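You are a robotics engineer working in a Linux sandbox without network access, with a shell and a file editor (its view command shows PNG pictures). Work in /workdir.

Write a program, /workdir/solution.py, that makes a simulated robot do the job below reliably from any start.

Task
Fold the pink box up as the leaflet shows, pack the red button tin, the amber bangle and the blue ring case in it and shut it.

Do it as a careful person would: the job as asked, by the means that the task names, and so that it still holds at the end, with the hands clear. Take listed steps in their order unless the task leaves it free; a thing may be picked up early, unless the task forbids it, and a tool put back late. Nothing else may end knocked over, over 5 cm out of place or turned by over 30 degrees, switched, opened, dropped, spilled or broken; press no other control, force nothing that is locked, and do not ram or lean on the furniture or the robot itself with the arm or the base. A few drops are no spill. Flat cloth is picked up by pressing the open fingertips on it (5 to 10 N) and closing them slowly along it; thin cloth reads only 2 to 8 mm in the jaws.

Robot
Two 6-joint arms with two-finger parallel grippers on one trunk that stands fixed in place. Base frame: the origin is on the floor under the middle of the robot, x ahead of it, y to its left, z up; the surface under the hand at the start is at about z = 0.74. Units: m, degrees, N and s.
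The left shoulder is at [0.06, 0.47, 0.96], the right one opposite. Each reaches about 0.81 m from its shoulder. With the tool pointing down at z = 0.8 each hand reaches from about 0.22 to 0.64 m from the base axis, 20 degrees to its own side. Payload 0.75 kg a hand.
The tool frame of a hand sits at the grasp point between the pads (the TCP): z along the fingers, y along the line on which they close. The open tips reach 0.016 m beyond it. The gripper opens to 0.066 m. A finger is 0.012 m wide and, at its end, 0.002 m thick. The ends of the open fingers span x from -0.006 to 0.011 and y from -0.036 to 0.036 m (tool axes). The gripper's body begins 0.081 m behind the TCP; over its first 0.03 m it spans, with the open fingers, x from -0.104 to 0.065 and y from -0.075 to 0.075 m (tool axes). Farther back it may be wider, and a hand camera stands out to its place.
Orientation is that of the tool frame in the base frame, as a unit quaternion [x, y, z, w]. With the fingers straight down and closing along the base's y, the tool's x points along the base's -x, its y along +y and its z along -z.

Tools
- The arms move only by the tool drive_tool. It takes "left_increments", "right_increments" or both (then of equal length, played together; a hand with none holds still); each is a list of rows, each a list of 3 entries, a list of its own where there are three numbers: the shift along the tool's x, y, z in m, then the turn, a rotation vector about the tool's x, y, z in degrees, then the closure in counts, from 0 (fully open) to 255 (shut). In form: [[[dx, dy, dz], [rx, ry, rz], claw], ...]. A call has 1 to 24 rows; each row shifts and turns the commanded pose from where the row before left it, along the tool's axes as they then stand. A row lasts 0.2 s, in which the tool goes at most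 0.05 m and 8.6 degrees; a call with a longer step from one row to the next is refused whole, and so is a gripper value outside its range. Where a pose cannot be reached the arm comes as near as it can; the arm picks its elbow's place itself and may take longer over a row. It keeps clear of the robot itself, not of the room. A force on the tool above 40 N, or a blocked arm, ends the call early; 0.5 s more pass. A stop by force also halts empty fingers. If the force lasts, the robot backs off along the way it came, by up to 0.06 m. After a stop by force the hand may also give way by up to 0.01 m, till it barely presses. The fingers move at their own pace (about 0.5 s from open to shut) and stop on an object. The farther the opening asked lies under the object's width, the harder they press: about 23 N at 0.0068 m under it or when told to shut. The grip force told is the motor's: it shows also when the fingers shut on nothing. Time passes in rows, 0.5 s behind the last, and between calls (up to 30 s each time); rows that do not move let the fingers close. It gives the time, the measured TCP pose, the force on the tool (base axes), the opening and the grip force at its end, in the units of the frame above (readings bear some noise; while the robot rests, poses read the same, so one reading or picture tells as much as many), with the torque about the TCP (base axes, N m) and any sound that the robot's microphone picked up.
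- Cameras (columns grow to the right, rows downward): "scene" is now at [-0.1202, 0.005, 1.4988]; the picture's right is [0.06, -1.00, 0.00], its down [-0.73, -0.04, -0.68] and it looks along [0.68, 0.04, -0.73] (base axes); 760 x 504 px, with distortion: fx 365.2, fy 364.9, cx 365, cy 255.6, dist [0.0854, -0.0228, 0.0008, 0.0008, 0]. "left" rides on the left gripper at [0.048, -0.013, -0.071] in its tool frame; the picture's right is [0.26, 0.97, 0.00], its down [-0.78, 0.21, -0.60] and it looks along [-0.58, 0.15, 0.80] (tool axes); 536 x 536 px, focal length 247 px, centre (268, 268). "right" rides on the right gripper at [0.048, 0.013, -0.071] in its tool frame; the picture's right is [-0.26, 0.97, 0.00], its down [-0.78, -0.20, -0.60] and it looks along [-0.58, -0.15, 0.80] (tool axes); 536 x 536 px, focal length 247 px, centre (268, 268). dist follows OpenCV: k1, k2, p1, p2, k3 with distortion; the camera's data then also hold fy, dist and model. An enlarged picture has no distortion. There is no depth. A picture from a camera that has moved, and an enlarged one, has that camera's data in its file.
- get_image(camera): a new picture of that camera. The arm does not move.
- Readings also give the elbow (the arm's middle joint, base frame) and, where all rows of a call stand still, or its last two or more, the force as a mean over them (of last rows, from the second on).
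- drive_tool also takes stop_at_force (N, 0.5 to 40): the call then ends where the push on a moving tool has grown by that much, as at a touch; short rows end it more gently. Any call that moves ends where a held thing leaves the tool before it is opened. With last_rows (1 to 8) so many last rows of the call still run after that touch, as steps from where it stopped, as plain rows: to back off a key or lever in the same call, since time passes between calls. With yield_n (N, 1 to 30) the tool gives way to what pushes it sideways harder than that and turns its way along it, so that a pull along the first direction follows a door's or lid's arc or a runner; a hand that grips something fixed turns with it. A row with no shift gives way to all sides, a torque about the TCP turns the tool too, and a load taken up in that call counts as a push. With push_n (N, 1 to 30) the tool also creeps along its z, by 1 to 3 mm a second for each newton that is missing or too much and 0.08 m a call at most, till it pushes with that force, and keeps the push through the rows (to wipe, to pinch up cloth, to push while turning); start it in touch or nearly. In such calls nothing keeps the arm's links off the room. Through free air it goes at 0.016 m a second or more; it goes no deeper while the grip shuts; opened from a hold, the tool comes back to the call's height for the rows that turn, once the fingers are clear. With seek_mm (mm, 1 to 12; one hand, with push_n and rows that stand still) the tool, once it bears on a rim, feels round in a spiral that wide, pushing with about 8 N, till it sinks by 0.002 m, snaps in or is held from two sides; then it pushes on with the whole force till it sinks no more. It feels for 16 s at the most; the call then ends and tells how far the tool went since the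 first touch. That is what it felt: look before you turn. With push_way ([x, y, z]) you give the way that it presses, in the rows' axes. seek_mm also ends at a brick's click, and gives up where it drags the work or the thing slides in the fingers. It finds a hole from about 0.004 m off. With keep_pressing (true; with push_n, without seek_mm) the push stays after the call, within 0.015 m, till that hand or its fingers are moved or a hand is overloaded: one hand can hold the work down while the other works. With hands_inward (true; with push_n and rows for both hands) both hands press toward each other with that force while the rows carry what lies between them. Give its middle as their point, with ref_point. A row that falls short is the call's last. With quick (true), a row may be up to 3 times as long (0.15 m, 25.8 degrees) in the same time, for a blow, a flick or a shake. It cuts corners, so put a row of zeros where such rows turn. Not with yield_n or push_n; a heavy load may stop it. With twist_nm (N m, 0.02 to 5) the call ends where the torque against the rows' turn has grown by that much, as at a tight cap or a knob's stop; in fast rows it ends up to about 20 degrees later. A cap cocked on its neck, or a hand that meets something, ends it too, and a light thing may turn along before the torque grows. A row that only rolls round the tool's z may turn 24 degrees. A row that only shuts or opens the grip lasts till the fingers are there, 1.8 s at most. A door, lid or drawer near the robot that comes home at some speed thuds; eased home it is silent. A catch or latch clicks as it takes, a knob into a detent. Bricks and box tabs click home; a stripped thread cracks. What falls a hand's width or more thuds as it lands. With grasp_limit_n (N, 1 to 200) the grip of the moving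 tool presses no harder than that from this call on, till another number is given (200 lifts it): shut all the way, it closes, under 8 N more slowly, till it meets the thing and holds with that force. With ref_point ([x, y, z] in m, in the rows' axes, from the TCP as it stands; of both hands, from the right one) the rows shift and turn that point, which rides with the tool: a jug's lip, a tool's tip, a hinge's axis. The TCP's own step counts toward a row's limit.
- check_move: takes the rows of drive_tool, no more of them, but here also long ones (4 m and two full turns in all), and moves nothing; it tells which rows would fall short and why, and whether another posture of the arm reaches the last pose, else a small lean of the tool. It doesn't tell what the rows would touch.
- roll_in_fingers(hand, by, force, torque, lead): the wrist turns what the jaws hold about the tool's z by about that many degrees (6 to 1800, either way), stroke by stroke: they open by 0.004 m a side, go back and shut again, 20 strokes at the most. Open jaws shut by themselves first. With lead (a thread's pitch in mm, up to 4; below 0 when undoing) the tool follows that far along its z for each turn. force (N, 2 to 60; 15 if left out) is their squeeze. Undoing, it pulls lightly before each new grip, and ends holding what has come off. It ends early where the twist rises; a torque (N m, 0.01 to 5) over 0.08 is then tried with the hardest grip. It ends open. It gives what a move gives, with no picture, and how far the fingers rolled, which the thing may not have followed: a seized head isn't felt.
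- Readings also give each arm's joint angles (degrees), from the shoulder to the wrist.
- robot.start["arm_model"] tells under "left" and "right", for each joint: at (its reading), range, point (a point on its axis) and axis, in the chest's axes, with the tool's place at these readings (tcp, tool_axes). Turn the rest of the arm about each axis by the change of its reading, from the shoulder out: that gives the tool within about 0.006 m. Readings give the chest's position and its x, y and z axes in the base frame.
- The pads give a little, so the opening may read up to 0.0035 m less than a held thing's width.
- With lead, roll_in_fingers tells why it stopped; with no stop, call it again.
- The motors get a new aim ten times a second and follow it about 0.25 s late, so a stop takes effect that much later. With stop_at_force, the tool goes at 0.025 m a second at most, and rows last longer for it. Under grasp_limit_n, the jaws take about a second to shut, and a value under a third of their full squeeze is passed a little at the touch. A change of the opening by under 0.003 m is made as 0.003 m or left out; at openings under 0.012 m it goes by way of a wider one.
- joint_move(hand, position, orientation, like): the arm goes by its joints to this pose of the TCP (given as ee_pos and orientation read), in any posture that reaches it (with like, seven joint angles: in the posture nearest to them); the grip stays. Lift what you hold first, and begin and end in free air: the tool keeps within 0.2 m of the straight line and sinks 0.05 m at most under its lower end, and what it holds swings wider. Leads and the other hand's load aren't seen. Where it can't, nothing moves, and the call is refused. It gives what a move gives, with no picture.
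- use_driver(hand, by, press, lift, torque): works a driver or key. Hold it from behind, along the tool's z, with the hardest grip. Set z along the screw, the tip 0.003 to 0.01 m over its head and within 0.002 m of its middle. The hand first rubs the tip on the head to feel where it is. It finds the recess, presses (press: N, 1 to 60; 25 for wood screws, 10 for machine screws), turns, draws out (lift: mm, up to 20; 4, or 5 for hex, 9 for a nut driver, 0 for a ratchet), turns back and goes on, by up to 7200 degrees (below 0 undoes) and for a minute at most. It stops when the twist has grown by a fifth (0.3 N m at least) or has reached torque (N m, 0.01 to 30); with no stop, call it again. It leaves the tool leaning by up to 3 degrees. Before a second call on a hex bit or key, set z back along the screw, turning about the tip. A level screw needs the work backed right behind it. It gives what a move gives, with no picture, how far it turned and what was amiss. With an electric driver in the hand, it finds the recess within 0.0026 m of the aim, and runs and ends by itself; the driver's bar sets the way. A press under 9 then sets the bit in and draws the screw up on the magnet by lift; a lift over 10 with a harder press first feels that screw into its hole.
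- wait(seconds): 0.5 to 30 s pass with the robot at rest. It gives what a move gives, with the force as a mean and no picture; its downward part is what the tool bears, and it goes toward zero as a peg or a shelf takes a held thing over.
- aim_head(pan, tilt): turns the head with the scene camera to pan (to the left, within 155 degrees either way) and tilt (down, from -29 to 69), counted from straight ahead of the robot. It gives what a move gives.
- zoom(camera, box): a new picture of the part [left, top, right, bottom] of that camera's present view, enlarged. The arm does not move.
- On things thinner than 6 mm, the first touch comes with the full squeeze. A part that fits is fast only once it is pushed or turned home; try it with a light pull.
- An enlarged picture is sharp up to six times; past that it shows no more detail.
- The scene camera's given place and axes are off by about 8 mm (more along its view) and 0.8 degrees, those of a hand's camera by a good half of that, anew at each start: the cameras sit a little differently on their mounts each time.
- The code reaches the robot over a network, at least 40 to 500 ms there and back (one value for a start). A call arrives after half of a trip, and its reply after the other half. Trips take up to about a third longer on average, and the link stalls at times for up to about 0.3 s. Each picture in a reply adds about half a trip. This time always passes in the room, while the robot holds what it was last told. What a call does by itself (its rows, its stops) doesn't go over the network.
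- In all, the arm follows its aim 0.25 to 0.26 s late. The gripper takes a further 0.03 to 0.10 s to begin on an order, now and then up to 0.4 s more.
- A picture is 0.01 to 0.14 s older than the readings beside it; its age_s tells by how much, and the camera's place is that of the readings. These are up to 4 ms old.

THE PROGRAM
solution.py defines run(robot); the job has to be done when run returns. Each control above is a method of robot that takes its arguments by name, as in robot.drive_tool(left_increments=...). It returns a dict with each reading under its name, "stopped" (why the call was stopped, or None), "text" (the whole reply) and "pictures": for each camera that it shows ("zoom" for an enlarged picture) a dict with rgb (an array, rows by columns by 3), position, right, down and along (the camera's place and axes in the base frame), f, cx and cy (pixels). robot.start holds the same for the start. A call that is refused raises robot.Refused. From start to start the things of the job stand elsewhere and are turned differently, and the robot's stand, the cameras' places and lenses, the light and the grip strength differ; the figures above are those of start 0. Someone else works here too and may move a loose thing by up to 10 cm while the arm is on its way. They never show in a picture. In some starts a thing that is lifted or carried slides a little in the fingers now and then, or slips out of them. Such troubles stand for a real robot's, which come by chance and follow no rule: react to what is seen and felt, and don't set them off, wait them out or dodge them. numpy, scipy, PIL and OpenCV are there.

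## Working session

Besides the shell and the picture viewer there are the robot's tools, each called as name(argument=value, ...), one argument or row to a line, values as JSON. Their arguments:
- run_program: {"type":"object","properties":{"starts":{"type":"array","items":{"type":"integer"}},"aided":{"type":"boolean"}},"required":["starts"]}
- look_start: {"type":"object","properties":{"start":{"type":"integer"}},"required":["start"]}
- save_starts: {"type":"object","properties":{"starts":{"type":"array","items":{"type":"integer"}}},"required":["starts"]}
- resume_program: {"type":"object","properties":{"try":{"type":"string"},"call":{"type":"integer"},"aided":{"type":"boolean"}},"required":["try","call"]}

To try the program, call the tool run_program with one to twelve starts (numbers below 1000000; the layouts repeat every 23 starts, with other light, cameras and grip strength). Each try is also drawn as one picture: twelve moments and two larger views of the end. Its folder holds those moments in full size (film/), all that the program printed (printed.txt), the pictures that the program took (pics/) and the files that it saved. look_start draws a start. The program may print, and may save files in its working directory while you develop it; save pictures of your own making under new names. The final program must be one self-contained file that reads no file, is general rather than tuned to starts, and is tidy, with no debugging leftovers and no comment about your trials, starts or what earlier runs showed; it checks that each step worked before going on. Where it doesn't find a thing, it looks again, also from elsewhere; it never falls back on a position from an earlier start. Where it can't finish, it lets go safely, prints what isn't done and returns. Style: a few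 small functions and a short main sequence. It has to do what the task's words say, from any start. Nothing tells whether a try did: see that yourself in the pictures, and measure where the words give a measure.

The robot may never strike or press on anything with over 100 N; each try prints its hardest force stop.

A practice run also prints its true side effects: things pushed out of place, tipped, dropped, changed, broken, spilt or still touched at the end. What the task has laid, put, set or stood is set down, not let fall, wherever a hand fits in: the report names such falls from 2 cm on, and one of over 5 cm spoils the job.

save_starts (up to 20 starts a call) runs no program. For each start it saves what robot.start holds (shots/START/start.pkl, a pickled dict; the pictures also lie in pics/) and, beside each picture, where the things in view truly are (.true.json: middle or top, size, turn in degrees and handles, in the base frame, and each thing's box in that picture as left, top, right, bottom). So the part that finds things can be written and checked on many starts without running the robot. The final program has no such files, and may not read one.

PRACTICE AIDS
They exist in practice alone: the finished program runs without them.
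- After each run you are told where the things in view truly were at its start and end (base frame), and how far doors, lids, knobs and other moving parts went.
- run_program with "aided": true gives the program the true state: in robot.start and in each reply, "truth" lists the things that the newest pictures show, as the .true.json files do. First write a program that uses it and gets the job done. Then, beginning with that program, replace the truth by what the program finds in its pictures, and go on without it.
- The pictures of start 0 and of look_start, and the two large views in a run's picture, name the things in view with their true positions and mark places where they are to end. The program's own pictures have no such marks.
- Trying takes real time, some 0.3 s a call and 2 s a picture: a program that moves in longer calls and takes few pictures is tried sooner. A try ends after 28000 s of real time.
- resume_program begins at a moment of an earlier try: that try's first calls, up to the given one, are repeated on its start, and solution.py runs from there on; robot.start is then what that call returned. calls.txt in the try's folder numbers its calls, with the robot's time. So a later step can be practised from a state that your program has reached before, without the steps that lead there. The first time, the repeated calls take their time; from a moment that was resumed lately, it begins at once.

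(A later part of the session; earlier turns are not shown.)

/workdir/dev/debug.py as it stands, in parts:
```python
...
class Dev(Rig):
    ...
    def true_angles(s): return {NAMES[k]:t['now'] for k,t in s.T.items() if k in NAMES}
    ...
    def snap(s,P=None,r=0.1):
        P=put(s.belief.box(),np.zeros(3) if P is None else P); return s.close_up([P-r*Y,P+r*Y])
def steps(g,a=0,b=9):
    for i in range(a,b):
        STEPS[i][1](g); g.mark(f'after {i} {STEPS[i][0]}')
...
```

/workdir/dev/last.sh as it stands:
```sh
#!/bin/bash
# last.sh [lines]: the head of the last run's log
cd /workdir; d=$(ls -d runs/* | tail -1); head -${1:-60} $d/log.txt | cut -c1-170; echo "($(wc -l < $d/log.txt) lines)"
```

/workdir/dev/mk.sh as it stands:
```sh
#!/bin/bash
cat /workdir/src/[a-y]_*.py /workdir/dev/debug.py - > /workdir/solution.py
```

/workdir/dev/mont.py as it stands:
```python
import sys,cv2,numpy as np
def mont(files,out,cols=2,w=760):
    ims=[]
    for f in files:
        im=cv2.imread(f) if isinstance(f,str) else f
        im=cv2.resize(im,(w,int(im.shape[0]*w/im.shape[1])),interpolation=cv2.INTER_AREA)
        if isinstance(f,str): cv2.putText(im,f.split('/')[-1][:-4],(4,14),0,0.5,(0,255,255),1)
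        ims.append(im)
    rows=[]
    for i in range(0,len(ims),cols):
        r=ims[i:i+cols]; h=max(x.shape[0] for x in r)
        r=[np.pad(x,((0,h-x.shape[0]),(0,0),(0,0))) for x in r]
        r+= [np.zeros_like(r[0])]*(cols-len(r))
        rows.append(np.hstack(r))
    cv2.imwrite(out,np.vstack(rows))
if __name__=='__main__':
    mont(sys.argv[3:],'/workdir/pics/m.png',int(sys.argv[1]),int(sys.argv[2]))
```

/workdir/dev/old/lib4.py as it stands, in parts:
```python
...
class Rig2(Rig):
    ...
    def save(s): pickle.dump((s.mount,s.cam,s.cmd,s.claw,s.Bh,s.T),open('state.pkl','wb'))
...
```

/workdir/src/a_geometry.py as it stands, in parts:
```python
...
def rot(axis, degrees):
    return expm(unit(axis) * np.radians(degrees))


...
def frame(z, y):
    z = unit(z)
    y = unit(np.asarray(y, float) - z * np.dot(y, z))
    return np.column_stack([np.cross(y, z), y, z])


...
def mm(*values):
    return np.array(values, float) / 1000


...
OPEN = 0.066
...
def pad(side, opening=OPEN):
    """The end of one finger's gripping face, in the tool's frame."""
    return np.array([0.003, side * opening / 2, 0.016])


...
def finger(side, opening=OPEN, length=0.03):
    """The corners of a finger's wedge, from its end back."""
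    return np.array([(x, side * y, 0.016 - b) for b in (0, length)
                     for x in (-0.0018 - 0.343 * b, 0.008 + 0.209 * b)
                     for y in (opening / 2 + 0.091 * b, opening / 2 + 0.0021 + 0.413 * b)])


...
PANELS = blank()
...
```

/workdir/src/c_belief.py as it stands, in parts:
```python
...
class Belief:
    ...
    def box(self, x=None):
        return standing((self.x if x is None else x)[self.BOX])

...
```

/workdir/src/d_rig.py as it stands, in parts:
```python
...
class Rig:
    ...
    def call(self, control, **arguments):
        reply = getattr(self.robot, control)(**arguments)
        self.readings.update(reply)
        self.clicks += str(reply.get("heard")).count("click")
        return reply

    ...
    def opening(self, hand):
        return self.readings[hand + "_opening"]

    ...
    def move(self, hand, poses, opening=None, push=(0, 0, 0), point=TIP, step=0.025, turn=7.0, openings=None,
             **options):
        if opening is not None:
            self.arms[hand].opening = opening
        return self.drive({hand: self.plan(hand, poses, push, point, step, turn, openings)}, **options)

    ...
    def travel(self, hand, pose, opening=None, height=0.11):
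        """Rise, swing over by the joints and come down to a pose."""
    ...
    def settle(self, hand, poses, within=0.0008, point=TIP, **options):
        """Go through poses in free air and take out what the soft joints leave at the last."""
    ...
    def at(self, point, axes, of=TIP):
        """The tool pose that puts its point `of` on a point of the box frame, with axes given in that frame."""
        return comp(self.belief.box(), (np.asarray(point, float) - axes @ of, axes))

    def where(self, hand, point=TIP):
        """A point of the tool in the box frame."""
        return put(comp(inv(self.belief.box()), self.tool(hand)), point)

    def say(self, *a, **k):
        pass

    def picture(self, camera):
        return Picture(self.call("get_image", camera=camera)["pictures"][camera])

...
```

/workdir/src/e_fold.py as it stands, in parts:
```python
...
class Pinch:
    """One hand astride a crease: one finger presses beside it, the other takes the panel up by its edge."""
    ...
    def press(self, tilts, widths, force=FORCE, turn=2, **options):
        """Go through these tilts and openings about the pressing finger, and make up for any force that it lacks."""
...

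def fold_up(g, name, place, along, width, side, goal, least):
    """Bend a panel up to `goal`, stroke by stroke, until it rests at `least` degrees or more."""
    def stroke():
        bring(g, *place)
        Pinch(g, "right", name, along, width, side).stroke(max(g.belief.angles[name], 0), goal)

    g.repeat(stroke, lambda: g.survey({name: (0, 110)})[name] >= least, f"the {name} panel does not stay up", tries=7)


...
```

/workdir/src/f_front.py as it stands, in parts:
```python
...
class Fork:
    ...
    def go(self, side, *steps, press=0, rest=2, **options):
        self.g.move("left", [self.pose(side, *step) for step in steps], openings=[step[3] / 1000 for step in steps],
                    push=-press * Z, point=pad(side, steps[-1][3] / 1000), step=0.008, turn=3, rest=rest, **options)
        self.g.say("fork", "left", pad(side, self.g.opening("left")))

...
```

```bash
cd /workdir && ls runs/066_start0/film; python3 -c "
from PIL import Image
im=Image.open('runs/066_start0/film.png'); print(im.size); im.crop((0,400,1280,1000)).save('pics/m.png')"; sed -n '/^class Pinch/,/^def fold_up/p' runs/035_*/solution.py | head -90
```

```text
00_148s.png
01_159s.png
02_178s.png
03_191s.png
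04_213s.png
05_226s.png
06_257s.png
07_273s.png
08_305s.png
09_321s.png
10_362s.png
11_369s.png
(1280, 1000)
class Pinch:
    """One hand astride a crease: one finger presses beside it, the other takes the panel up by its edge."""

    FORCE = 18

    def __init__(self, g, hand, name, along, width, side):
        self.g, self.hand, self.width, self.side = g, hand, width, side
        _, at, self.out, _ = PANELS[name]
        self.crease = at + along * abs(np.cross(Z, self.out))
        self.foot, self.opening, self.tilt, self.flat, self.height = self.crease, OPEN, 0, -2.2, 0.002

    def pose(self, tilt, opening=OPEN, lift=0.0):
        axes = rot(np.cross(self.out, Z), tilt) @ frame(-Z, self.side * self.out)
        lift += self.height + 0.0021 * max(np.sin(np.radians(tilt)), 0)
        return self.g.at(self.foot + lift * Z, axes, pad(-self.side, opening))

    def press(self, tilt, opening, force=FORCE, turn=2, **options):
        self.g.move(self.hand, [self.pose(tilt, opening)], push=-force * Z, point=pad(-self.side, opening),
                    turn=turn, **options)
        self.tilt, self.opening = tilt, self.g.opening(self.hand)
        self.foot = self.g.where(self.hand, pad(-self.side, self.opening)) * [1, 1, 0]

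    def level(self):
        """Feel for the table with one finger and for the card with the other, to learn the tilt at which both touch."""
        g, hand, outer = self.g, self.hand, pad(self.side)
        g.move(hand, [self.pose(-4.5, lift=0.0015)], push=-3 * Z, point=outer, step=0.002)
        table = g.where(hand, outer)[2]
        self.press(0, OPEN)
        self.height = g.where(hand, pad(-self.side))[2]
        self.flat = np.degrees((table - g.where(hand, outer)[2]) / OPEN)

    def shut(self, tilt, least, ahead=0.0, squeeze=7, **options):
        """Close the jaws a step about the pressing finger; tells how far they went."""
        before, self.g.arms[self.hand].opening = self.opening, max(self.opening - 0.013, least)
        self.press(tilt, max(before - ahead, least), grasp_limit_n=squeeze, rest=2, **options)
        self.g.say(f" b{tilt:.1f}", self.hand, pad(self.side, self.opening))
        return before - self.opening

    def lift(self, angle, gap, most):
        """Hold the edge by friction and tilt the hand; tells whether the edge stayed where it was on the finger."""
        for tilt, pause in ((10, 3 * (angle < 5)), (most * 0.45, 0), (most * 0.7, 0), (most, 6)):
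            if self.shut(tilt, gap, squeeze=5 if angle < 5 else 7, turn=1.5 if pause == 3 else 2) > 0.008:
                return False
            if pause:
                self.g.call("wait", seconds=pause)
        return True

    def wipe(self, gap, most, goal):
        """Let the edge slide up the closing finger, and bend the panel over with it."""
        tilts = np.radians(np.linspace(self.tilt, most, 10))
        across = np.linspace(np.arccos(np.clip((self.opening - gap) / self.width, 0, 1)), np.pi / 2, 10)
        last = gap * np.sin(np.radians(goal)) / np.sin(np.radians(goal - most))
        openings = [*(gap * np.cos(tilts) + self.width * np.cos(across) + 0.001), last]
        self.g.arms[self.hand].opening, self.tilt = self.opening, most
        self.g.move(self.hand, list(map(self.pose, [*np.degrees(tilts), most], openings)), push=-14 * Z, turn=3,
                    point=pad(-self.side, gap), openings=openings, grasp_limit_n=14, rest=3)
        self.g.say("wiped", self.hand, pad(self.side, self.g.opening(self.hand)))
        self.g.call("wait", seconds=8)

    def stroke(self, angle, most=46, goal=138):
        """Bend the panel on from the angle at which it rests, and let it go."""
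        g, hand = self.g, self.hand
        gap = min(OPEN - 0.004 - self.width * np.cos(np.radians(angle)) - angle / 15000, self.width + 0.005)
        self.foot, self.opening = self.crease - gap * self.out, OPEN
        g.travel(hand, self.pose(-2, lift=0.065), OPEN)
        g.settle(hand, [self.pose(-4.5 if angle < 5 else -1.5, lift=0.008)])
        if angle < 5:
            self.level()
        self.press(self.flat + min(angle / 6 - 0.8, 1.5), OPEN, step=0.002)
        self.shut(self.tilt, gap, 0.004, squeeze=5)
        if (angle > 33 or not self.lift(angle, gap, most)) and angle > 18:
            self.wipe(gap, most, goal)
        g.say("held")
        g.arms[hand].opening = min(g.opening(hand) + 0.003, OPEN)
        self.press(self.tilt, OPEN, 10, openings=[OPEN], grasp_limit_n=200, rest=2)
        g.shift(hand, 0.065 * Z)


# ---------------------------------------------------------------- ears


def hold(g, hand, spot, axes, force=12):
    """Press the card down with the shut fingers, and stay."""
    tip = lowest(axes, 0)
    g.travel(hand, g.at(spot + 0.008 * Z, axes, tip), 0)
    g.move(hand, [g.at(spot, axes, tip)], push=-force * Z, point=tip, step=0.003)


def let_go(g, hand, rise=0.07):
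    g.move(hand, [g.tool(hand)], rest=0)
```

View /workdir/pics/m.png

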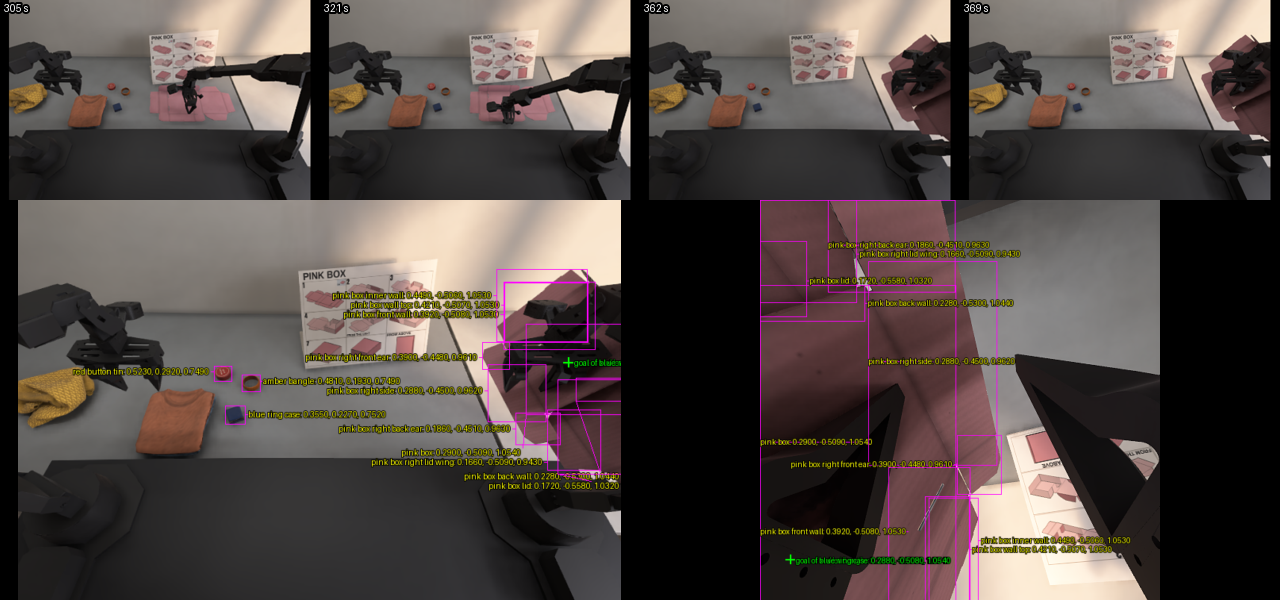

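```bash
cd /workdir && grep -n "drive_tool\|wait" runs/066_start0/calls.txt | sed -n '/^15[89]:/,$p' | head -8; ls runs/066_start0/*.pkl; cp runs/064_start0/state_124.pkl dev/state.pkl && dev/mk.sh <<'E'
def main(g):
    o=Pinch.stroke
    sh=g.shift
    def shift(hand,by,*a,**k):
        if g.true_angles().get('near',0)<20: return sh(hand,by,*a,**k)
        g.mark('before rise')
        for i in range(4):
            g.say('rise',hand,pad(-1)); g.snap(mm(0,0,50),0.16); g.picture('right')
            sh(hand,by/4)
        g.say('rise',hand,pad(-1)); g.snap(mm(0,0,50),0.16); g.picture('right')
        raise SystemError
    g.shift=shift
    mk=g.mark
    def mark(n):
        s=g.__dict__.pop('shift'); m=g.__dict__.pop('mark'); mk(n); g.shift=s; g.mark=m
    g.mark=mark
    fold_up(g, "near", (0.39, -0.15), -0.02, 0.052, 1, 138, 72)
E
```

```text
158:158 341.4 s drive_tool
159:159 343.4 s drive_tool
160:160 345.3 s drive_tool
161:161 347.2 s drive_tool
162:162 353.9 s wait
163:163 355.4 s drive_tool
164:164 356.9 s drive_tool
165:165 362.5 s drive_tool
runs/066_start0/fit_142.pkl
runs/066_start0/fit_166.pkl
runs/066_start0/fit_168.pkl
runs/066_start0/fit_170.pkl
runs/066_start0/state_171.pkl
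```

resume_program(
  try="064_start0",
  call=124,
  aided=true,
)

```text
start 0: the program ran to its end; ended at 493 s after 116 calls; force stops 0; side effects: flat box is still touched; picture: runs/067_start0/film.png
truly, at the start (base frame, m): pink box middle [0.363, -0.201, 0.741], turned -179.0 degrees; red button tin middle [0.335, 0.09, 0.749], turned -156.0 degrees; pink box inside top [0.363, -0.202, 0.742], turned -179.0 degrees; amber bangle middle [0.491, 0.152, 0.749], turned -136.0 degrees; blue ring case middle [0.355, 0.227, 0.752], turned 24.0 degrees; pink box front wall middle [0.362, -0.099, 0.741], turned to -0.0 degrees (shut 90.0, open 0.0); pink box wall top middle [0.361, -0.069, 0.741], turned to -0.0 degrees (shut 90.0, open 0.0); pink box right front ear middle [0.249, -0.1, 0.741], turned to -0.0 degrees (shut 90.0, open 0.0); pink box inner wall middle [0.361, -0.041, 0.741], turned to -0.0 degrees (shut 90.0, open 0.0); pink box right side middle [0.251, -0.202, 0.741], turned to -0.0 degrees (shut 90.0, open 0.0); pink box left front ear middle [0.474, -0.097, 0.741], turned to -0.0 degrees (shut 90.0, open 0.0); pink box left side middle [0.476, -0.199, 0.741], turned to -0.0 degrees (shut 90.0, open 0.0); pink box back wall middle [0.365, -0.303, 0.741], turned to -0.0 degrees (shut 90.0, open 0.0); pink box right back ear middle [0.253, -0.304, 0.741], turned to 0.0 degrees (shut 90.0, open 0.0); pink box left back ear middle [0.477, -0.3, 0.741], turned to 0.0 degrees (shut 90.0, open 0.0); pink box lid middle [0.366, -0.4, 0.741], turned to 0.0 degrees (shut 90.0, open 0.0)
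truly, at the end (base frame, m): pink box middle [0.403, -0.156, 0.823], turned 179.0 degrees; red button tin middle [0.523, 0.292, 0.749], turned -156.0 degrees; pink box inside top [0.403, -0.158, 0.824], turned 179.0 degrees; amber bangle middle [0.481, 0.193, 0.749], turned -140.0 degrees; blue ring case middle [0.355, 0.227, 0.752], turned 24.0 degrees; pink box right side middle [0.294, -0.154, 0.807], turned to 30.6 degrees (shut 90.0, open 0.0); pink box right back ear middle [0.292, -0.255, 0.808], turned to 0.2 degrees (shut 90.0, open 0.0); pink box back wall middle [0.401, -0.258, 0.822], turned to -1.7 degrees (shut 90.0, open 0.0); pink box right front ear middle [0.297, -0.052, 0.807], turned to 0.5 degrees (shut 90.0, open 0.0); pink box front wall middle [0.405, -0.054, 0.822], turned to 0.3 degrees (shut 90.0, open 0.0); pink box left side middle [0.484, -0.158, 0.871], turned to 79.7 degrees (shut 90.0, open 0.0); pink box wall top middle [0.406, -0.025, 0.822], turned to -0.1 degrees (shut 90.0, open 0.0); pink box left back ear middle [0.482, -0.259, 0.872], turned to -1.2 degrees (shut 90.0, open 0.0); pink box right lid wing middle [0.301, -0.357, 0.792], turned to 0.2 degrees (shut 90.0, open 0.0); pink box inner wall middle [0.406, 0.003, 0.822], turned to 0.1 degrees (shut 90.0, open 0.0); pink box lid middle [0.4, -0.356, 0.819], turned to -0.5 degrees (shut 90.0, open 0.0)
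truly, parts that move: pink box front wall turns from 90 (shut) to 0 (open) degrees: -0 at the start, -0 to 0.3 on the way, 0.3 at the end; pink box wall top turns from 90 (shut) to 0 (open) degrees: -0 at the start, -0.1 to -0 on the way, -0.1 at the end; pink box right front ear turns from 90 (shut) to 0 (open) degrees: -0 at the start, -0 to 0.6 on the way, 0.5 at the end; pink box inner wall turns from 90 (shut) to 0 (open) degrees: -0 at the start, -0 to 0.1 on the way, 0.1 at the end; pink box right side turns from 90 (shut) to 0 (open) degrees: -0 at the start, -0 to 57.5 on the way, 30.6 at the end; pink box left front ear turns from 90 (shut) to 0 (open) degrees: -0 at the start, -1.2 to -0 on the way, -1.2 at the end; pink box left side turns from 90 (shut) to 0 (open) degrees: -0 at the start, -0 to 90.4 on the way, 79.7 at the end; pink box back wall turns from 90 (shut) to 0 (open) degrees: -0 at the start, -1.7 to 0.1 on the way, -1.7 at the end
```

```bash
cd /workdir && dev/last.sh | grep -v "felt\|level\| b[0-9]" | head -20; d=$(ls -d runs/* | tail -1); python3 dev/mont.py 4 380 $(ls $d/pics/*.png | tail -10)
```

```text
134 pressed -1.9 r [-134.7  -21.7   -0.6] F[ 1. -1. 22.] op66/1  box[ 8 -2  1]-0 
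135  b-1.9 x4 r [-133.4  -22.    -0.4] F[ 4.  5. 17.] op64/6  box[ 8 -2  1]-0 
136 held     box[ 5 -4  1]-0 
140 measured 474 0.99 0.000 <near 1/1> at[ 395 -153    0]  box[ 3 -2  1]-1 
149 pressed -2.2 r [-133.5  -24.5   -0.6] F[ 1.  0. 19.] op66/1  box[ 9 -3  1]-1 
150  b-2.0 x6 r [-131.9  -24.9   -0.8] F[ 6.  5. 17.] op64/6  box[ 9 -3  1]-1 
152 held     box[ 4 -5  1]0 
156 measured 476 0.99 0.000 <near 1/0> at[ 395 -156    0]  box[ 4 -2  1]-0 
168 pressed -2.6 r [-130.2  -22.7   -1.3] F[ 4.  3. 17.] op64/0  box[11 -3  1]-0 
169  b-2.5 x3 r [-130.4  -23.4   -1.1] F[ 5.  5. 24.] op64/7  box[11 -3  1]-0 
171 held     box[ 6 -5  1]-0 
175 measured 474 0.99 0.000 <near 0/0> at[ 398 -159    0]  box[ 3 -2  1]-0 
185 pressed -2.6 r [-133.4  -31.3   -1. ] F[ 2.  1. 22.] op66/0  box[ 9 -2  1]-0 
186  b-2.5 x8 r [-131.6  -32.4   -0.8] F[ 6.  5. 16.] op64/7  box[ 9 -2  1]-0 
189 held     box[ 5 -4  1]1 
193 measured 472 0.99 0.000 <near 3/3> at[ 398 -162    1]  box[ 3 -2  1]-0 
205 measured 476 0.99 0.000  at[ 397 -150   -1]  box[ 3 -2  1]-0 
216 pressed -2.4 r [-130.   -23.5   -0.2] F[ 1.  0. 22.] op66/1  box[13 -4  1]-0 
217  b-1.9 x8 r [-127.9  -23.8   -0.4] F[ 6.  7. 15.] op64/7  box[12 -4  1]-0 
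(84 lines)
```

View /workdir/pics/m.png

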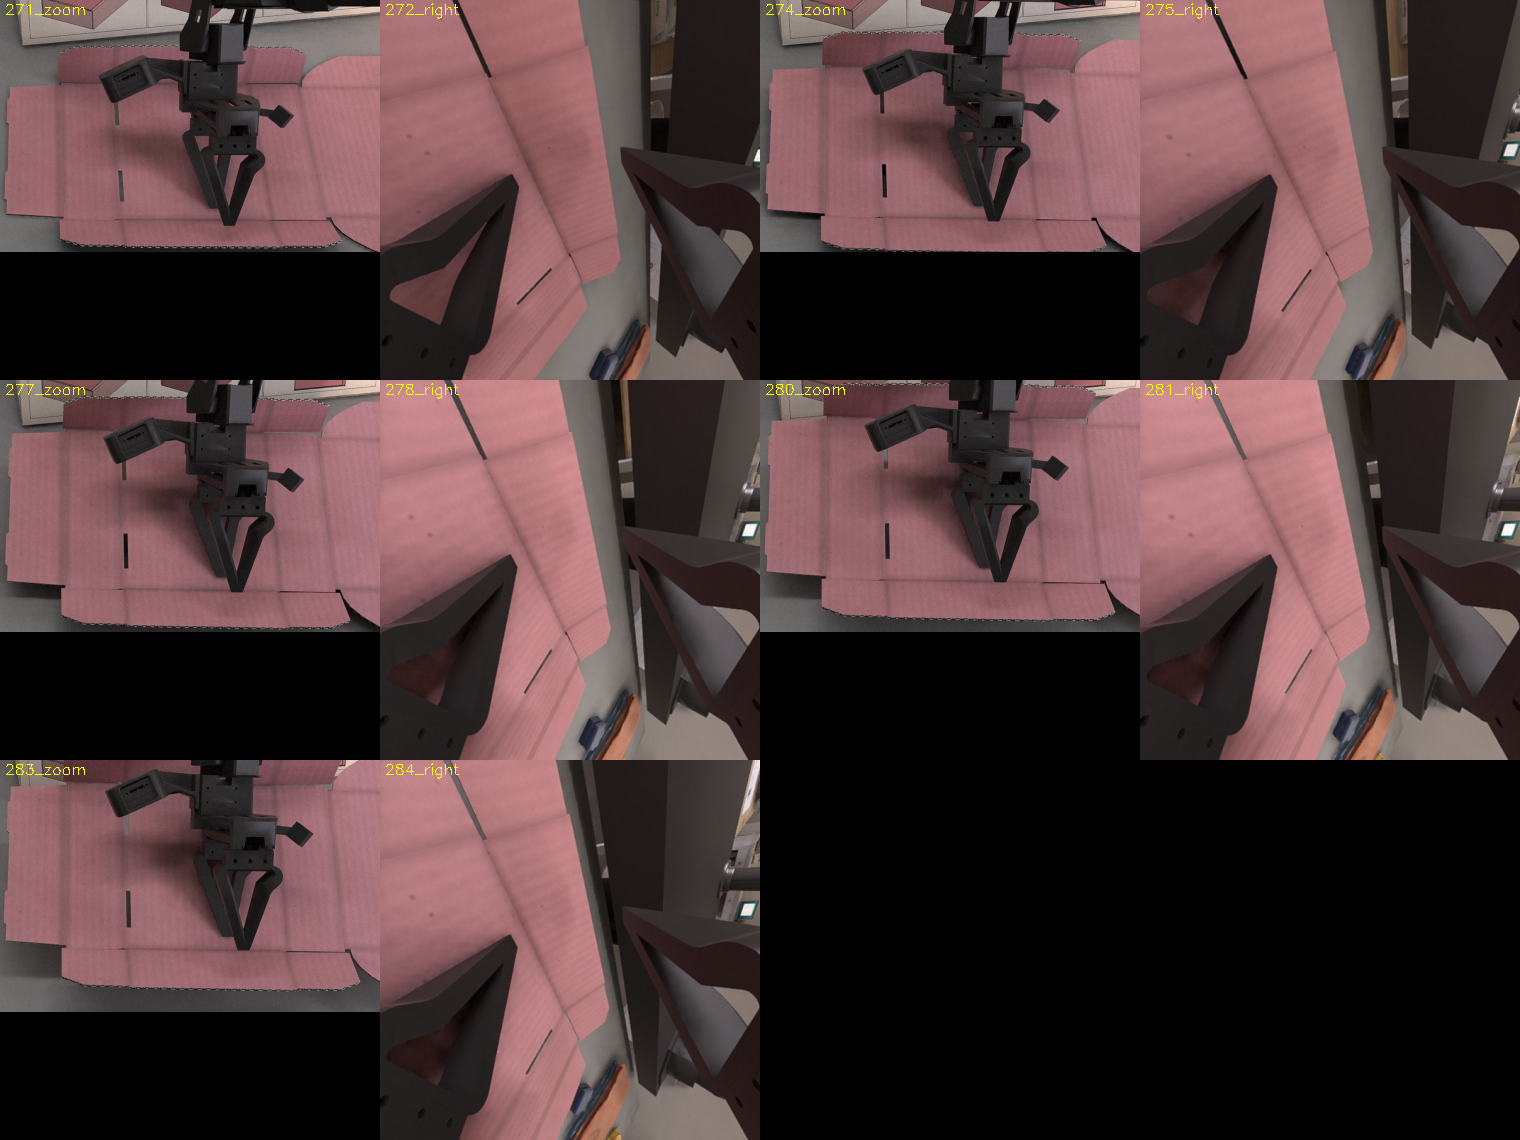

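```bash
cd /workdir && dev/last.sh 100 | grep " b[0-9-]\|rise\|mark" | cut -c1-100; grep -h " b[0-9-]\|wiped" runs/034_*/log.txt runs/035_*/log.txt | cut -c1-100 | head -40
```

```text
135  b-1.9 x4 r [-133.4  -22.    -0.4] F[ 4.  5. 17.] op64/6  box[ 8 -2  1]-0 
136  b4.0 x6 r [-126.   -24.9    5.4] F[ 4.  2. 20.] op54/2  box[ 5 -4  1]-0 
150  b-2.0 x6 r [-131.9  -24.9   -0.8] F[ 6.  5. 17.] op64/6  box[ 9 -3  1]-1 
151  b4.0 x7 r [-132.6  -26.5    6.1] F[ 2.  1. 22.] op63/6 near=7.3 box[ 7 -3  1]0 
152  b11.0 x9 r [-124.7  -28.6   11.3] F[ 3.  4. 20.] op53/0  box[ 4 -5  1]0 
169  b-2.5 x3 r [-130.4  -23.4   -1.1] F[ 5.  5. 24.] op64/7  box[11 -3  1]-0 
170  b4.0 x5 r [-130.9  -25.8    6.4] F[ 1.  1. 20.] op63/7 near=7.4 box[10 -3  1]-0 
171  b11.0 x9 r [-122.1  -27.8   11.3] F[ 4.  2. 17.] op52/0  box[ 6 -5  1]-0 
186  b-2.5 x8 r [-131.6  -32.4   -0.8] F[ 6.  5. 16.] op64/7  box[ 9 -2  1]-0 
187  b4.0 x7 r [-132.8  -34.5    6.2] F[ 3.  3. 23.] op63/7 near=7.6 box[ 7 -3  1]1 
188  b11.0 x5 r [-131.8  -34.5   13.4] F[ 2.  3. 24.] op63/7 near=15 box[ 7 -3  1]1 
189  b18.0 x8 r [-122.2  -35.6   16.8] F[ 3.  3. 18.] op52/0 near=2.8 box[ 5 -4  1]1 
217  b-1.9 x8 r [-127.9  -23.8   -0.4] F[ 6.  7. 15.] op64/7  box[12 -4  1]-0 
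218  b4.0 x7 r [-128.7  -25.3    6.1] F[ 3.  2. 22.] op63/6 near=10 box[11 -4  1]1 
219  b11.0 x6 r [-127.5  -25.1   13.1] F[ 1.  2. 24.] op63/6 near=17 box[11 -4  1]1 
220  b18.0 x3 r [-125.   -25.1   19.7] F[-2.  1. 25.] op62/7 near=25 box[11 -4  1]1 
221  b25.0 x-0 r [-121.9  -24.5   26.5] F[-2. -0. 27.] op61/7 near=33 box[11 -4  1]1 
222  b32.0 x-3 r [-117.6  -24.3   32.5] F[-5. -1. 26.] op60/7 near=41 box[11 -4  1]1 
223  b39.0 x-4 r [-112.3  -23.9   38.1] F[-4. -1. 25.] op58/7 near=50 box[11 -4  1]1 
224  b46.0 x-4 r [-106.7  -23.5   42.6] F[-4. -1. 27.] op57/6 near=58 box[11 -4  1]1 
== mark before rise call 226 t 485.2
226 rise    r [-64.6 -23.1   1.7] F[-0.  0. 12.] op64/0 near=31 box[11 -4  1]1 
229 rise    r [-70.  -24.7  14.8] F[ 2.  2. -3.] op66/0  box[ 6 -7 22]-0 7
232 rise    r [-70.1 -24.5  30.4] F[ 2.  3. -2.] op66/0  box[ 6 -7 44]-0 12
235 rise    r [-70.1 -24.3  47.1] F[ 3.  2. -3.] op66/0  box[ 5 -7 63]-0 14
238 rise    r [-68.9 -23.7  64.5] F[ 1. -0. -3.] op66/0  box[ 6 -6 82]-0 15
== mark end call 240 t 492.6
35  b-3.3  r [139.7 -21.3  -1.4] F[ 5.  3. 12.] op57/5  box[-3  1  1]0 
36  b9.0   r [138.5 -21.2  10.2] F[ 6.  4. 12.] op56/4 far=12 box[-3  1  1]0 
38  b18.4  r [125.  -22.5  14.5] F[ 2.  2. 13.] op44/0  box[-3  1  1]-1 
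47  b-3.0  r [139.9 -20.4  -1.3] F[ 4.  3. 12.] op61/4  box[-3  1  1]-1 
48  b9.0   r [129.7 -21.3   8.8] F[-1.  1. 11.] op50/0  box[-4  1  1]-1 
56  b-2.9  r [141.  -20.1  -1. ] F[ 5.  4. 13.] op62/7  box[-2  1  1]0 
57  b9.0   r [139.7 -19.9  11. ] F[ 6.  5. 11.] op62/4 far=14 box[-2  1  1]0 
59  b18.4  r [126.1 -21.9  16.6] F[-1.  2. 14.] op50/0 far=3.4 box[-3  1  1]0 
70  b-2.5  r [139.2 -20.8  -1.4] F[ 3.  2. 14.] op62/3  box[-3  1  1]0 
71  b9.0   r [137.5 -20.5  10.8] F[ 5.  5. 13.] op61/6 far=17 box[-3  1  1]0 
73  b18.4  r [133.2 -22.   20.2] F[ 5.  4. 13.] op60/4 far=27 box[-5  1  1]-1 
74  b32.2  r [124.6 -23.9  32. ] F[ 5.  3. 10.] op58/4 far=41 box[-6  1  1]-1 
75  b46.0  r [115.5 -23.3  41.2] F[ 2.  0. 25.] op55/3 far=55 box[-6  1  1]-1 
85  b-0.7  r [130.  -22.2   1. ] F[ 0.  2. 13.] op59/3 far=32 box[-4  1  1]0 
86  b-0.7  r [123.  -22.3   0.7] F[-1.  1. 12.] op49/5 far=43 box[-3  1  1]0 
87 wiped   r [ 81.9 -24.4   8.4] F[ 5.  1. 19.] op9/0 far=127 box[-6  0  1]0 
97  b-0.7  r [ 96.9 -22.2   0.6] F[-2. -0. 15.] op53/2 far=76 box[-3  1  1]0 
98 wiped   r [ 62.9 -24.1  22. ] F[ 1.  0. 23.] op27/0 fFE=-6.8 fBE=-6.8 far=138 box[-5  0  1]0 
118  b-4.4  r [-140.3  -25.5   -2.9] F[ 3.  5. 10.] op60/3  box[-6  0  1]0 
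119  b9.0   r [-139.   -25.7   10.8] F[-2. -3. 21.] op60/5 near=15 box[-6  0  1]0 
121  b18.4  r [-135.7  -25.4   19.7] F[-2. -3. 23.] op59/4 near=26 box[-6  0  1]0 
122  b32.2  r [-129.2  -25.8   31.5] F[-5. -4. 26.] op58/3 near=40 box[-6  0  1]0 
123  b46.0  r [-119.2  -25.9   40.6] F[-7. -5. 29.] op55/5 near=55 box[-6  0  1]0 
131  b-2.1  r [-129.1  -22.9   -0.5] F[ 6.  5. 10.] op54/3 near=11 box[13  3 18]-1 11
132  b-2.1  r [-121.3  -23.2   -0.4] F[ 2.  0. 15.] op44/7  box[12  3 17]-1 11
133 wiped   r [-117.2  -23.    26.3] F[2. 2. 4.] op54/0 near=24 box[15  3  1]-1 
143  b-2.1  r [-132.7  -24.6   -0.5] F[ 3.  4. 10.] op54/5  box[-5  1  1]0 
144  b-2.1  r [-132.8  -24.9   -0.4] F[ 3.  4. 10.] op54/5  box[-6  1  1]0 
145  b18.4  r [-124.5  -25.    15.4] F[-2. -3. 19.] op46/5 near=54 box[-5  1  1]0 
154  b-2.1  r [-130.9  -25.1   -0.8] F[ 3.  4. 11.] op53/4 near=29 box[-6  1  1]0 
155  b-2.1  r [-127.6  -27.6   -0.2] F[ 1.  1. 10.] op45/3 near=37 box[-7  0  1]0 
156 wiped   r [-89.2 -27.2   6.3] F[-7. -5. 20.] op6/0 near=124 box[-6  1  1]1 
166  b-2.1  r [-105.2  -25.4   -0.5] F[5. 3. 8.] op53/1  box[-8  0  1]0 
167 wiped   r [-70.  -25.7  19.9] F[-7. -6. 19.] op26/0 near=134 box[-6  0  1]0 
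```

```bash
cd /workdir && cp runs/067_start0/state_226.pkl dev/state.pkl && grep -n "485\.2 s" runs/067_start0/calls.txt; dev/mk.sh <<'E'
def main(g):
    hand='right'
    p=Pinch(g,hand,"near",-0.02,0.052,1)
    p.foot=g.where(hand,pad(-1))*[1,1,0]
    for tilt in (30,15,0):
        p.press([tilt],[OPEN],8); g.say(f'back {tilt}',hand,pad(-1))
        g.shift(hand,0.015*Z); g.call('wait',seconds=0.5); g.snap(); g.say('up',hand,pad(-1))
        if g.T['pink box']['centre'][2]<0.743: break
E
```

```text
226:226 485.2 s drive_tool
```

resume_program(
  try="067_start0",
  call=226,
  aided=true,
)

```text
start 0: the program ran to its end; ended at 491 s after 4 calls; force stops 0; side effects: none; picture: runs/068_start0/film.png
truly, at the start (base frame, m): pink box middle [0.363, -0.201, 0.741], turned -179.0 degrees; red button tin middle [0.335, 0.09, 0.749], turned -156.0 degrees; pink box inside top [0.363, -0.202, 0.742], turned -179.0 degrees; amber bangle middle [0.491, 0.152, 0.749], turned -136.0 degrees; blue ring case middle [0.355, 0.227, 0.752], turned 24.0 degrees; pink box front wall middle [0.362, -0.099, 0.741], turned to -0.0 degrees (shut 90.0, open 0.0); pink box wall top middle [0.361, -0.069, 0.741], turned to -0.0 degrees (shut 90.0, open 0.0); pink box right front ear middle [0.249, -0.1, 0.741], turned to -0.0 degrees (shut 90.0, open 0.0); pink box inner wall middle [0.361, -0.041, 0.741], turned to -0.0 degrees (shut 90.0, open 0.0); pink box right side middle [0.251, -0.202, 0.741], turned to -0.0 degrees (shut 90.0, open 0.0); pink box left front ear middle [0.474, -0.097, 0.741], turned to -0.0 degrees (shut 90.0, open 0.0); pink box left side middle [0.476, -0.199, 0.741], turned to -0.0 degrees (shut 90.0, open 0.0); pink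 box back wall middle [0.365, -0.303, 0.741], turned to -0.0 degrees (shut 90.0, open 0.0); pink box right back ear middle [0.253, -0.304, 0.741], turned to 0.0 degrees (shut 90.0, open 0.0); pink box left back ear middle [0.477, -0.3, 0.741], turned to 0.0 degrees (shut 90.0, open 0.0); pink box lid middle [0.366, -0.4, 0.741], turned to 0.0 degrees (shut 90.0, open 0.0)
truly, at the end (base frame, m): pink box middle [0.408, -0.154, 0.741], turned 180.0 degrees; red button tin middle [0.523, 0.292, 0.749], turned -156.0 degrees; pink box inside top [0.408, -0.156, 0.743], turned 180.0 degrees; amber bangle middle [0.481, 0.193, 0.749], turned -140.0 degrees; blue ring case middle [0.355, 0.227, 0.752], turned 24.0 degrees; pink box right side middle [0.299, -0.154, 0.755], turned to 30.6 degrees (shut 90.0, open 0.0); pink box right back ear middle [0.299, -0.255, 0.755], turned to 0.2 degrees (shut 90.0, open 0.0); pink box right front ear middle [0.3, -0.052, 0.755], turned to 0.5 degrees (shut 90.0, open 0.0); pink box back wall middle [0.408, -0.256, 0.741], turned to 0.0 degrees (shut 90.0, open 0.0); pink box front wall middle [0.409, -0.052, 0.741], turned to 0.0 degrees (shut 90.0, open 0.0); pink box wall top middle [0.409, -0.023, 0.741], turned to -0.1 degrees (shut 90.0, open 0.0); pink box left side middle [0.499, -0.155, 0.767], turned to 79.8 degrees (shut 90.0, open 0.0); pink box right lid wing middle [0.305, -0.357, 0.741], turned to 0.2 degrees (shut 90.0, open 0.0); pink box left back ear middle [0.499, -0.256, 0.767], turned to -1.2 degrees (shut 90.0, open 0.0); pink box inner wall middle [0.409, 0.005, 0.741], turned to 0.1 degrees (shut 90.0, open 0.0); pink box lid middle [0.407, -0.354, 0.741], turned to -0.0 degrees (shut 90.0, open 0.0)
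truly, parts that move: pink box front wall turns from 90 (shut) to 0 (open) degrees: -0 at the start, -0 to 0.2 on the way, 0 at the end; pink box wall top turns from 90 (shut) to 0 (open) degrees: -0 at the start, -0.1 to -0 on the way, -0.1 at the end; pink box right front ear turns from 90 (shut) to 0 (open) degrees: -0 at the start, -0 to 0.6 on the way, 0.5 at the end; pink box inner wall turns from 90 (shut) to 0 (open) degrees: -0 at the start, -0 to 0.1 on the way, 0.1 at the end; pink box right side turns from 90 (shut) to 0 (open) degrees: -0 at the start, -0 to 57.5 on the way, 30.6 at the end; pink box left front ear turns from 90 (shut) to 0 (open) degrees: -0 at the start, -1.2 to -0 on the way, -1.2 at the end; pink box left side turns from 90 (shut) to 0 (open) degrees: -0 at the start, -0 to 90.4 on the way, 79.8 at the end; pink box back wall turns from 90 (shut) to 0 (open) degrees: -0 at the start, -0.3 to 0.1 on the way, 0 at the end
```

```bash
cd /workdir && dev/last.sh
```

```text
227 back 30 r [-65.  -23.6   2. ] F[1. 2. 7.] op65/0 near=31 box[11 -4  1]1 
230 up      r [-67.  -23.9  15.3] F[ 1.  0. -2.] op66/0  box[11 -4  1]1 
== mark end call 230 t 490.2
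(3 lines)
```

```bash
cd /workdir && python3 - <<'E'
s=open('src/e_fold.py').read()
a=s.index('class Pinch:'); b=s.index('def fold_up(')
s=s[:a]+'''class Pinch:
    """One hand astride a crease: one finger presses beside it, the other takes the panel up by its edge."""

    def __init__(self, g, hand, name, along, width, side):
        self.g, self.hand, self.width, self.side = g, hand, width, side
        _, at, self.out, _ = PANELS[name]
        self.crease = at + along * abs(np.cross(Z, self.out))
        self.foot, self.opening, self.tilt, self.flat, self.height = self.crease, OPEN, 0, -2.2, 0.002
        self.extra = 0

    def pose(self, tilt, opening=OPEN, lift=0.0):
        axes = rot(np.cross(self.out, Z), tilt) @ frame(-Z, self.side * self.out)
        lift += self.height + 0.0021 * max(np.sin(np.radians(tilt)), 0)
        return self.g.at(self.foot + lift * Z, axes, pad(-self.side, opening))

    def press(self, tilts, widths, force=None, turn=2, **options):
        """Go through these tilts and openings about the pressing finger; a slanting tip presses less, or it digs in."""
        g, hand = self.g, self.hand
        force = force or np.interp(tilts[-1], (15, 40), (25, 16))
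        if g.move(hand, list(map(self.pose, tilts, widths)), push=-(force + self.extra) * Z,
                  point=pad(-self.side, widths[-1]), turn=turn, **options):
            self.extra = np.clip(self.extra + 0.8 * (force - g.force(hand)[2]), -8, 12)
        self.tilt, self.opening = tilts[-1], g.opening(hand)
        self.foot = g.where(hand, pad(-self.side, self.opening)) * [1, 1, 0]

    def meet_edge(self):
        """Learn the tilt at which one finger is on the card and the other on the table, and slide that up to the edge."""
        def feel(inward):
            pose = self.pose(self.flat - 4, wide, 0.004)
            g.move(hand, [(pose[0] + 0.001 * inward * ahead, pose[1])], push=-3 * Z + min(inward, 3) * ahead,
                   point=outer, step=0.002, rest=2)
            g.say("felt", hand, outer)
            return g.where(hand, outer)

        g, hand, wide = self.g, self.hand, self.opening
        outer, ahead = pad(self.side, wide), g.belief.box()[1] @ -self.out
        table = feel(0)[2]
        self.press([2], [wide], 18)
        self.height = g.where(hand, pad(-self.side, wide))[2]
        self.flat = 2 + np.degrees((table - g.where(hand, outer)[2]) / wide)
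        for inward in (0, 10, 14, 18, 22):
            if (feel(inward) - self.crease) @ self.out < self.width - 0.003:
                break
        self.foot = g.where(hand, pad(-self.side, wide)) * [1, 1, 0]

    def shut(self, tilt, least, ahead=0.0, squeeze=8, turn=2):
        """Close the jaws a step about the pressing finger; tells how far they went."""
        before, self.g.arms[self.hand].opening = self.opening, max(self.opening - 0.013, least)
        self.press([tilt], [max(before - ahead, least)], turn=turn, grasp_limit_n=squeeze, rest=2)
        self.g.say(f" b{tilt:.1f} x{self.extra:.0f}", self.hand, pad(self.side, self.opening))
        return before - self.opening

    def lift(self, gap, squeeze):
        """Hold the edge by friction and tilt the hand; tells whether the edge stayed where it was on the finger."""
        for tilt in (10, 21, 30, 38, 46):
            if self.shut(tilt, gap, 0, squeeze if tilt < 25 else 8, 3) > 0.007:
                return False
        self.g.call("wait", seconds=6)
        return True

    def wipe(self, gap, most, goal):
        """Let the edge slide up the closing finger, and bend the panel over with it."""
        tilts = np.linspace(self.tilt, most, 9)
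        across = np.linspace(np.arccos(np.clip((self.opening - gap) / self.width, 0, 1)), np.pi / 2, 9)
        last = gap * np.sin(np.radians(goal)) / np.sin(np.radians(goal - most))
        tilts, widths = [*tilts, most], [*(gap * np.cos(np.radians(tilts)) + self.width * np.cos(across) + 0.001), last]
        self.g.arms[self.hand].opening = self.opening
        for part in (slice(1, 3), slice(3, 6), slice(6, 9), slice(9, 10)):
            self.press(tilts[part], widths[part], turn=3, openings=widths[part], grasp_limit_n=12, rest=2)
            self.g.say(f"wiped x{self.extra:.0f}", self.hand, pad(self.side, self.opening))
            if self.opening > widths[part][-1] + 0.009:
                break
        self.g.call("wait", seconds=8)

    def release(self):
        """Open, and stand the hand up before it rises, so that the card does not cling to the pressing tip."""
        g, hand = self.g, self.hand
        g.say("held")
        g.arms[hand].opening, self.extra = min(g.opening(hand) + 0.004, OPEN), 0
        self.press([self.tilt], [OPEN], 10, openings=[OPEN], grasp_limit_n=200, rest=2)
        self.press([min(self.tilt, 20)], [OPEN], 8, turn=4)
        g.shift(hand, 0.065 * Z)

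    def stroke(self, angle, goal):
        """Bend the panel on from the angle at which it rests, and let it go."""
        g, hand, flat = self.g, self.hand, angle < 5
        span = self.width * np.cos(np.radians(angle)) + (0 if flat else 0.004 + angle / 15000)
        gap, squeeze = min(OPEN - span, 0.018 if flat else 0.024), 12 if flat else 8
        self.foot, self.opening = self.crease - (gap - 0.005 * flat) * self.out, min(gap + span, OPEN)
        g.travel(hand, self.pose(-2, self.opening, 0.065), self.opening)
        g.settle(hand, [self.pose(-6 if flat else -1.5, self.opening, 0.01)])
        if flat:
            self.meet_edge()
        self.press([self.flat + min(angle / 5, 4)], [self.opening], step=0.002)
        self.shut(self.tilt, gap, 0 if flat else 0.004, squeeze)
        if (angle > 33 or not self.lift(gap, squeeze)) and angle > 18:
            self.wipe(gap, min(goal - 90, 46), goal)
        self.release()


'''+s[b:]
open('src/e_fold.py','w').write(s)
E
cp runs/064_start0/state_124.pkl dev/state.pkl && dev/mk.sh <<'E'
def main(g):
    fold_up(g, "near", (0.39, -0.15), -0.02, 0.052, 1, 138, 72)
    g.mark('walls')
    steps(g,4,5)
E
```

```text
(no output)
```

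resume_program(
  try="064_start0",
  call=124,
  aided=true,
)

```text
start 0: the program ran to its end; ended at 611 s after 127 calls; force stops 0; side effects: none; picture: runs/069_start0/film.png
truly, at the start (base frame, m): pink box middle [0.363, -0.201, 0.741], turned -179.0 degrees; red button tin middle [0.335, 0.09, 0.749], turned -156.0 degrees; pink box inside top [0.363, -0.202, 0.742], turned -179.0 degrees; amber bangle middle [0.491, 0.152, 0.749], turned -136.0 degrees; blue ring case middle [0.355, 0.227, 0.752], turned 24.0 degrees; pink box front wall middle [0.362, -0.099, 0.741], turned to -0.0 degrees (shut 90.0, open 0.0); pink box wall top middle [0.361, -0.069, 0.741], turned to -0.0 degrees (shut 90.0, open 0.0); pink box right front ear middle [0.249, -0.1, 0.741], turned to -0.0 degrees (shut 90.0, open 0.0); pink box inner wall middle [0.361, -0.041, 0.741], turned to -0.0 degrees (shut 90.0, open 0.0); pink box right side middle [0.251, -0.202, 0.741], turned to -0.0 degrees (shut 90.0, open 0.0); pink box left front ear middle [0.474, -0.097, 0.741], turned to -0.0 degrees (shut 90.0, open 0.0); pink box left side middle [0.476, -0.199, 0.741], turned to -0.0 degrees (shut 90.0, open 0.0); pink box back wall middle [0.365, -0.303, 0.741], turned to -0.0 degrees (shut 90.0, open 0.0); pink box right back ear middle [0.253, -0.304, 0.741], turned to 0.0 degrees (shut 90.0, open 0.0); pink box left back ear middle [0.477, -0.3, 0.741], turned to 0.0 degrees (shut 90.0, open 0.0); pink box lid middle [0.366, -0.4, 0.741], turned to 0.0 degrees (shut 90.0, open 0.0)
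truly, at the end (base frame, m): pink box middle [0.338, -0.151, 0.742], turned 179.0 degrees; red button tin middle [0.523, 0.292, 0.749], turned -156.0 degrees; pink box inside top [0.338, -0.152, 0.743], turned 179.0 degrees; amber bangle middle [0.481, 0.193, 0.749], turned -140.0 degrees; blue ring case middle [0.355, 0.227, 0.752], turned 24.0 degrees; small folded orange t-shirt middle [0.34, 0.385, 0.771], turned -89.0 degrees; small folded blue t-shirt middle [0.343, 0.389, 0.75], turned -91.0 degrees; pink box lid flap middle [0.335, -0.443, 0.741], turned to 0.1 degrees (shut 90.0, open 0.0); pink box right lid wing middle [0.233, -0.352, 0.741], turned to 0.4 degrees (shut 90.0, open 0.0); pink box lid middle [0.336, -0.35, 0.741], turned to 0.0 degrees (shut 90.0, open 0.0); pink box right back ear middle [0.271, -0.225, 0.774], turned to 85.9 degrees (shut 90.0, open 0.0); pink box left lid wing middle [0.438, -0.355, 0.741], turned to 0.1 degrees (shut 90.0, open 0.0); pink box back wall middle [0.337, -0.253, 0.741], turned to 0.2 degrees (shut 90.0, open 0.0); pink box left back ear middle [0.4, -0.227, 0.772], turned to 85.1 degrees (shut 90.0, open 0.0); pink box right side middle [0.244, -0.15, 0.767], turned to 73.6 degrees (shut 90.0, open 0.0); pink box left side middle [0.429, -0.152, 0.768], turned to 80.6 degrees (shut 90.0, open 0.0)
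truly, parts that move: pink box front wall turns from 90 (shut) to 0 (open) degrees: -0 at the start, -4 to 1.2 on the way, -0.8 at the end; pink box wall top turns from 90 (shut) to 0 (open) degrees: -0 at the start, -0.2 to 1.4 on the way, 0.4 at the end; pink box right front ear turns from 90 (shut) to 0 (open) degrees: -0 at the start, -2 to 149.4 on the way, 85.1 at the end; pink box inner wall turns from 90 (shut) to 0 (open) degrees: -0 at the start, -0 to 2.3 on the way, 0.3 at the end; pink box right side turns from 90 (shut) to 0 (open) degrees: -0 at the start, -0 to 126.4 on the way, 73.6 at the end; pink box left front ear turns from 90 (shut) to 0 (open) degrees: -0 at the start, -2.2 to 150 on the way, 85 at the end; pink box left side turns from 90 (shut) to 0 (open) degrees: -0 at the start, -0 to 90.6 on the way, 80.6 at the end; pink box back wall turns from 90 (shut) to 0 (open) degrees: -0 at the start, -1.5 to 0.6 on the way, 0.2 at the end
```

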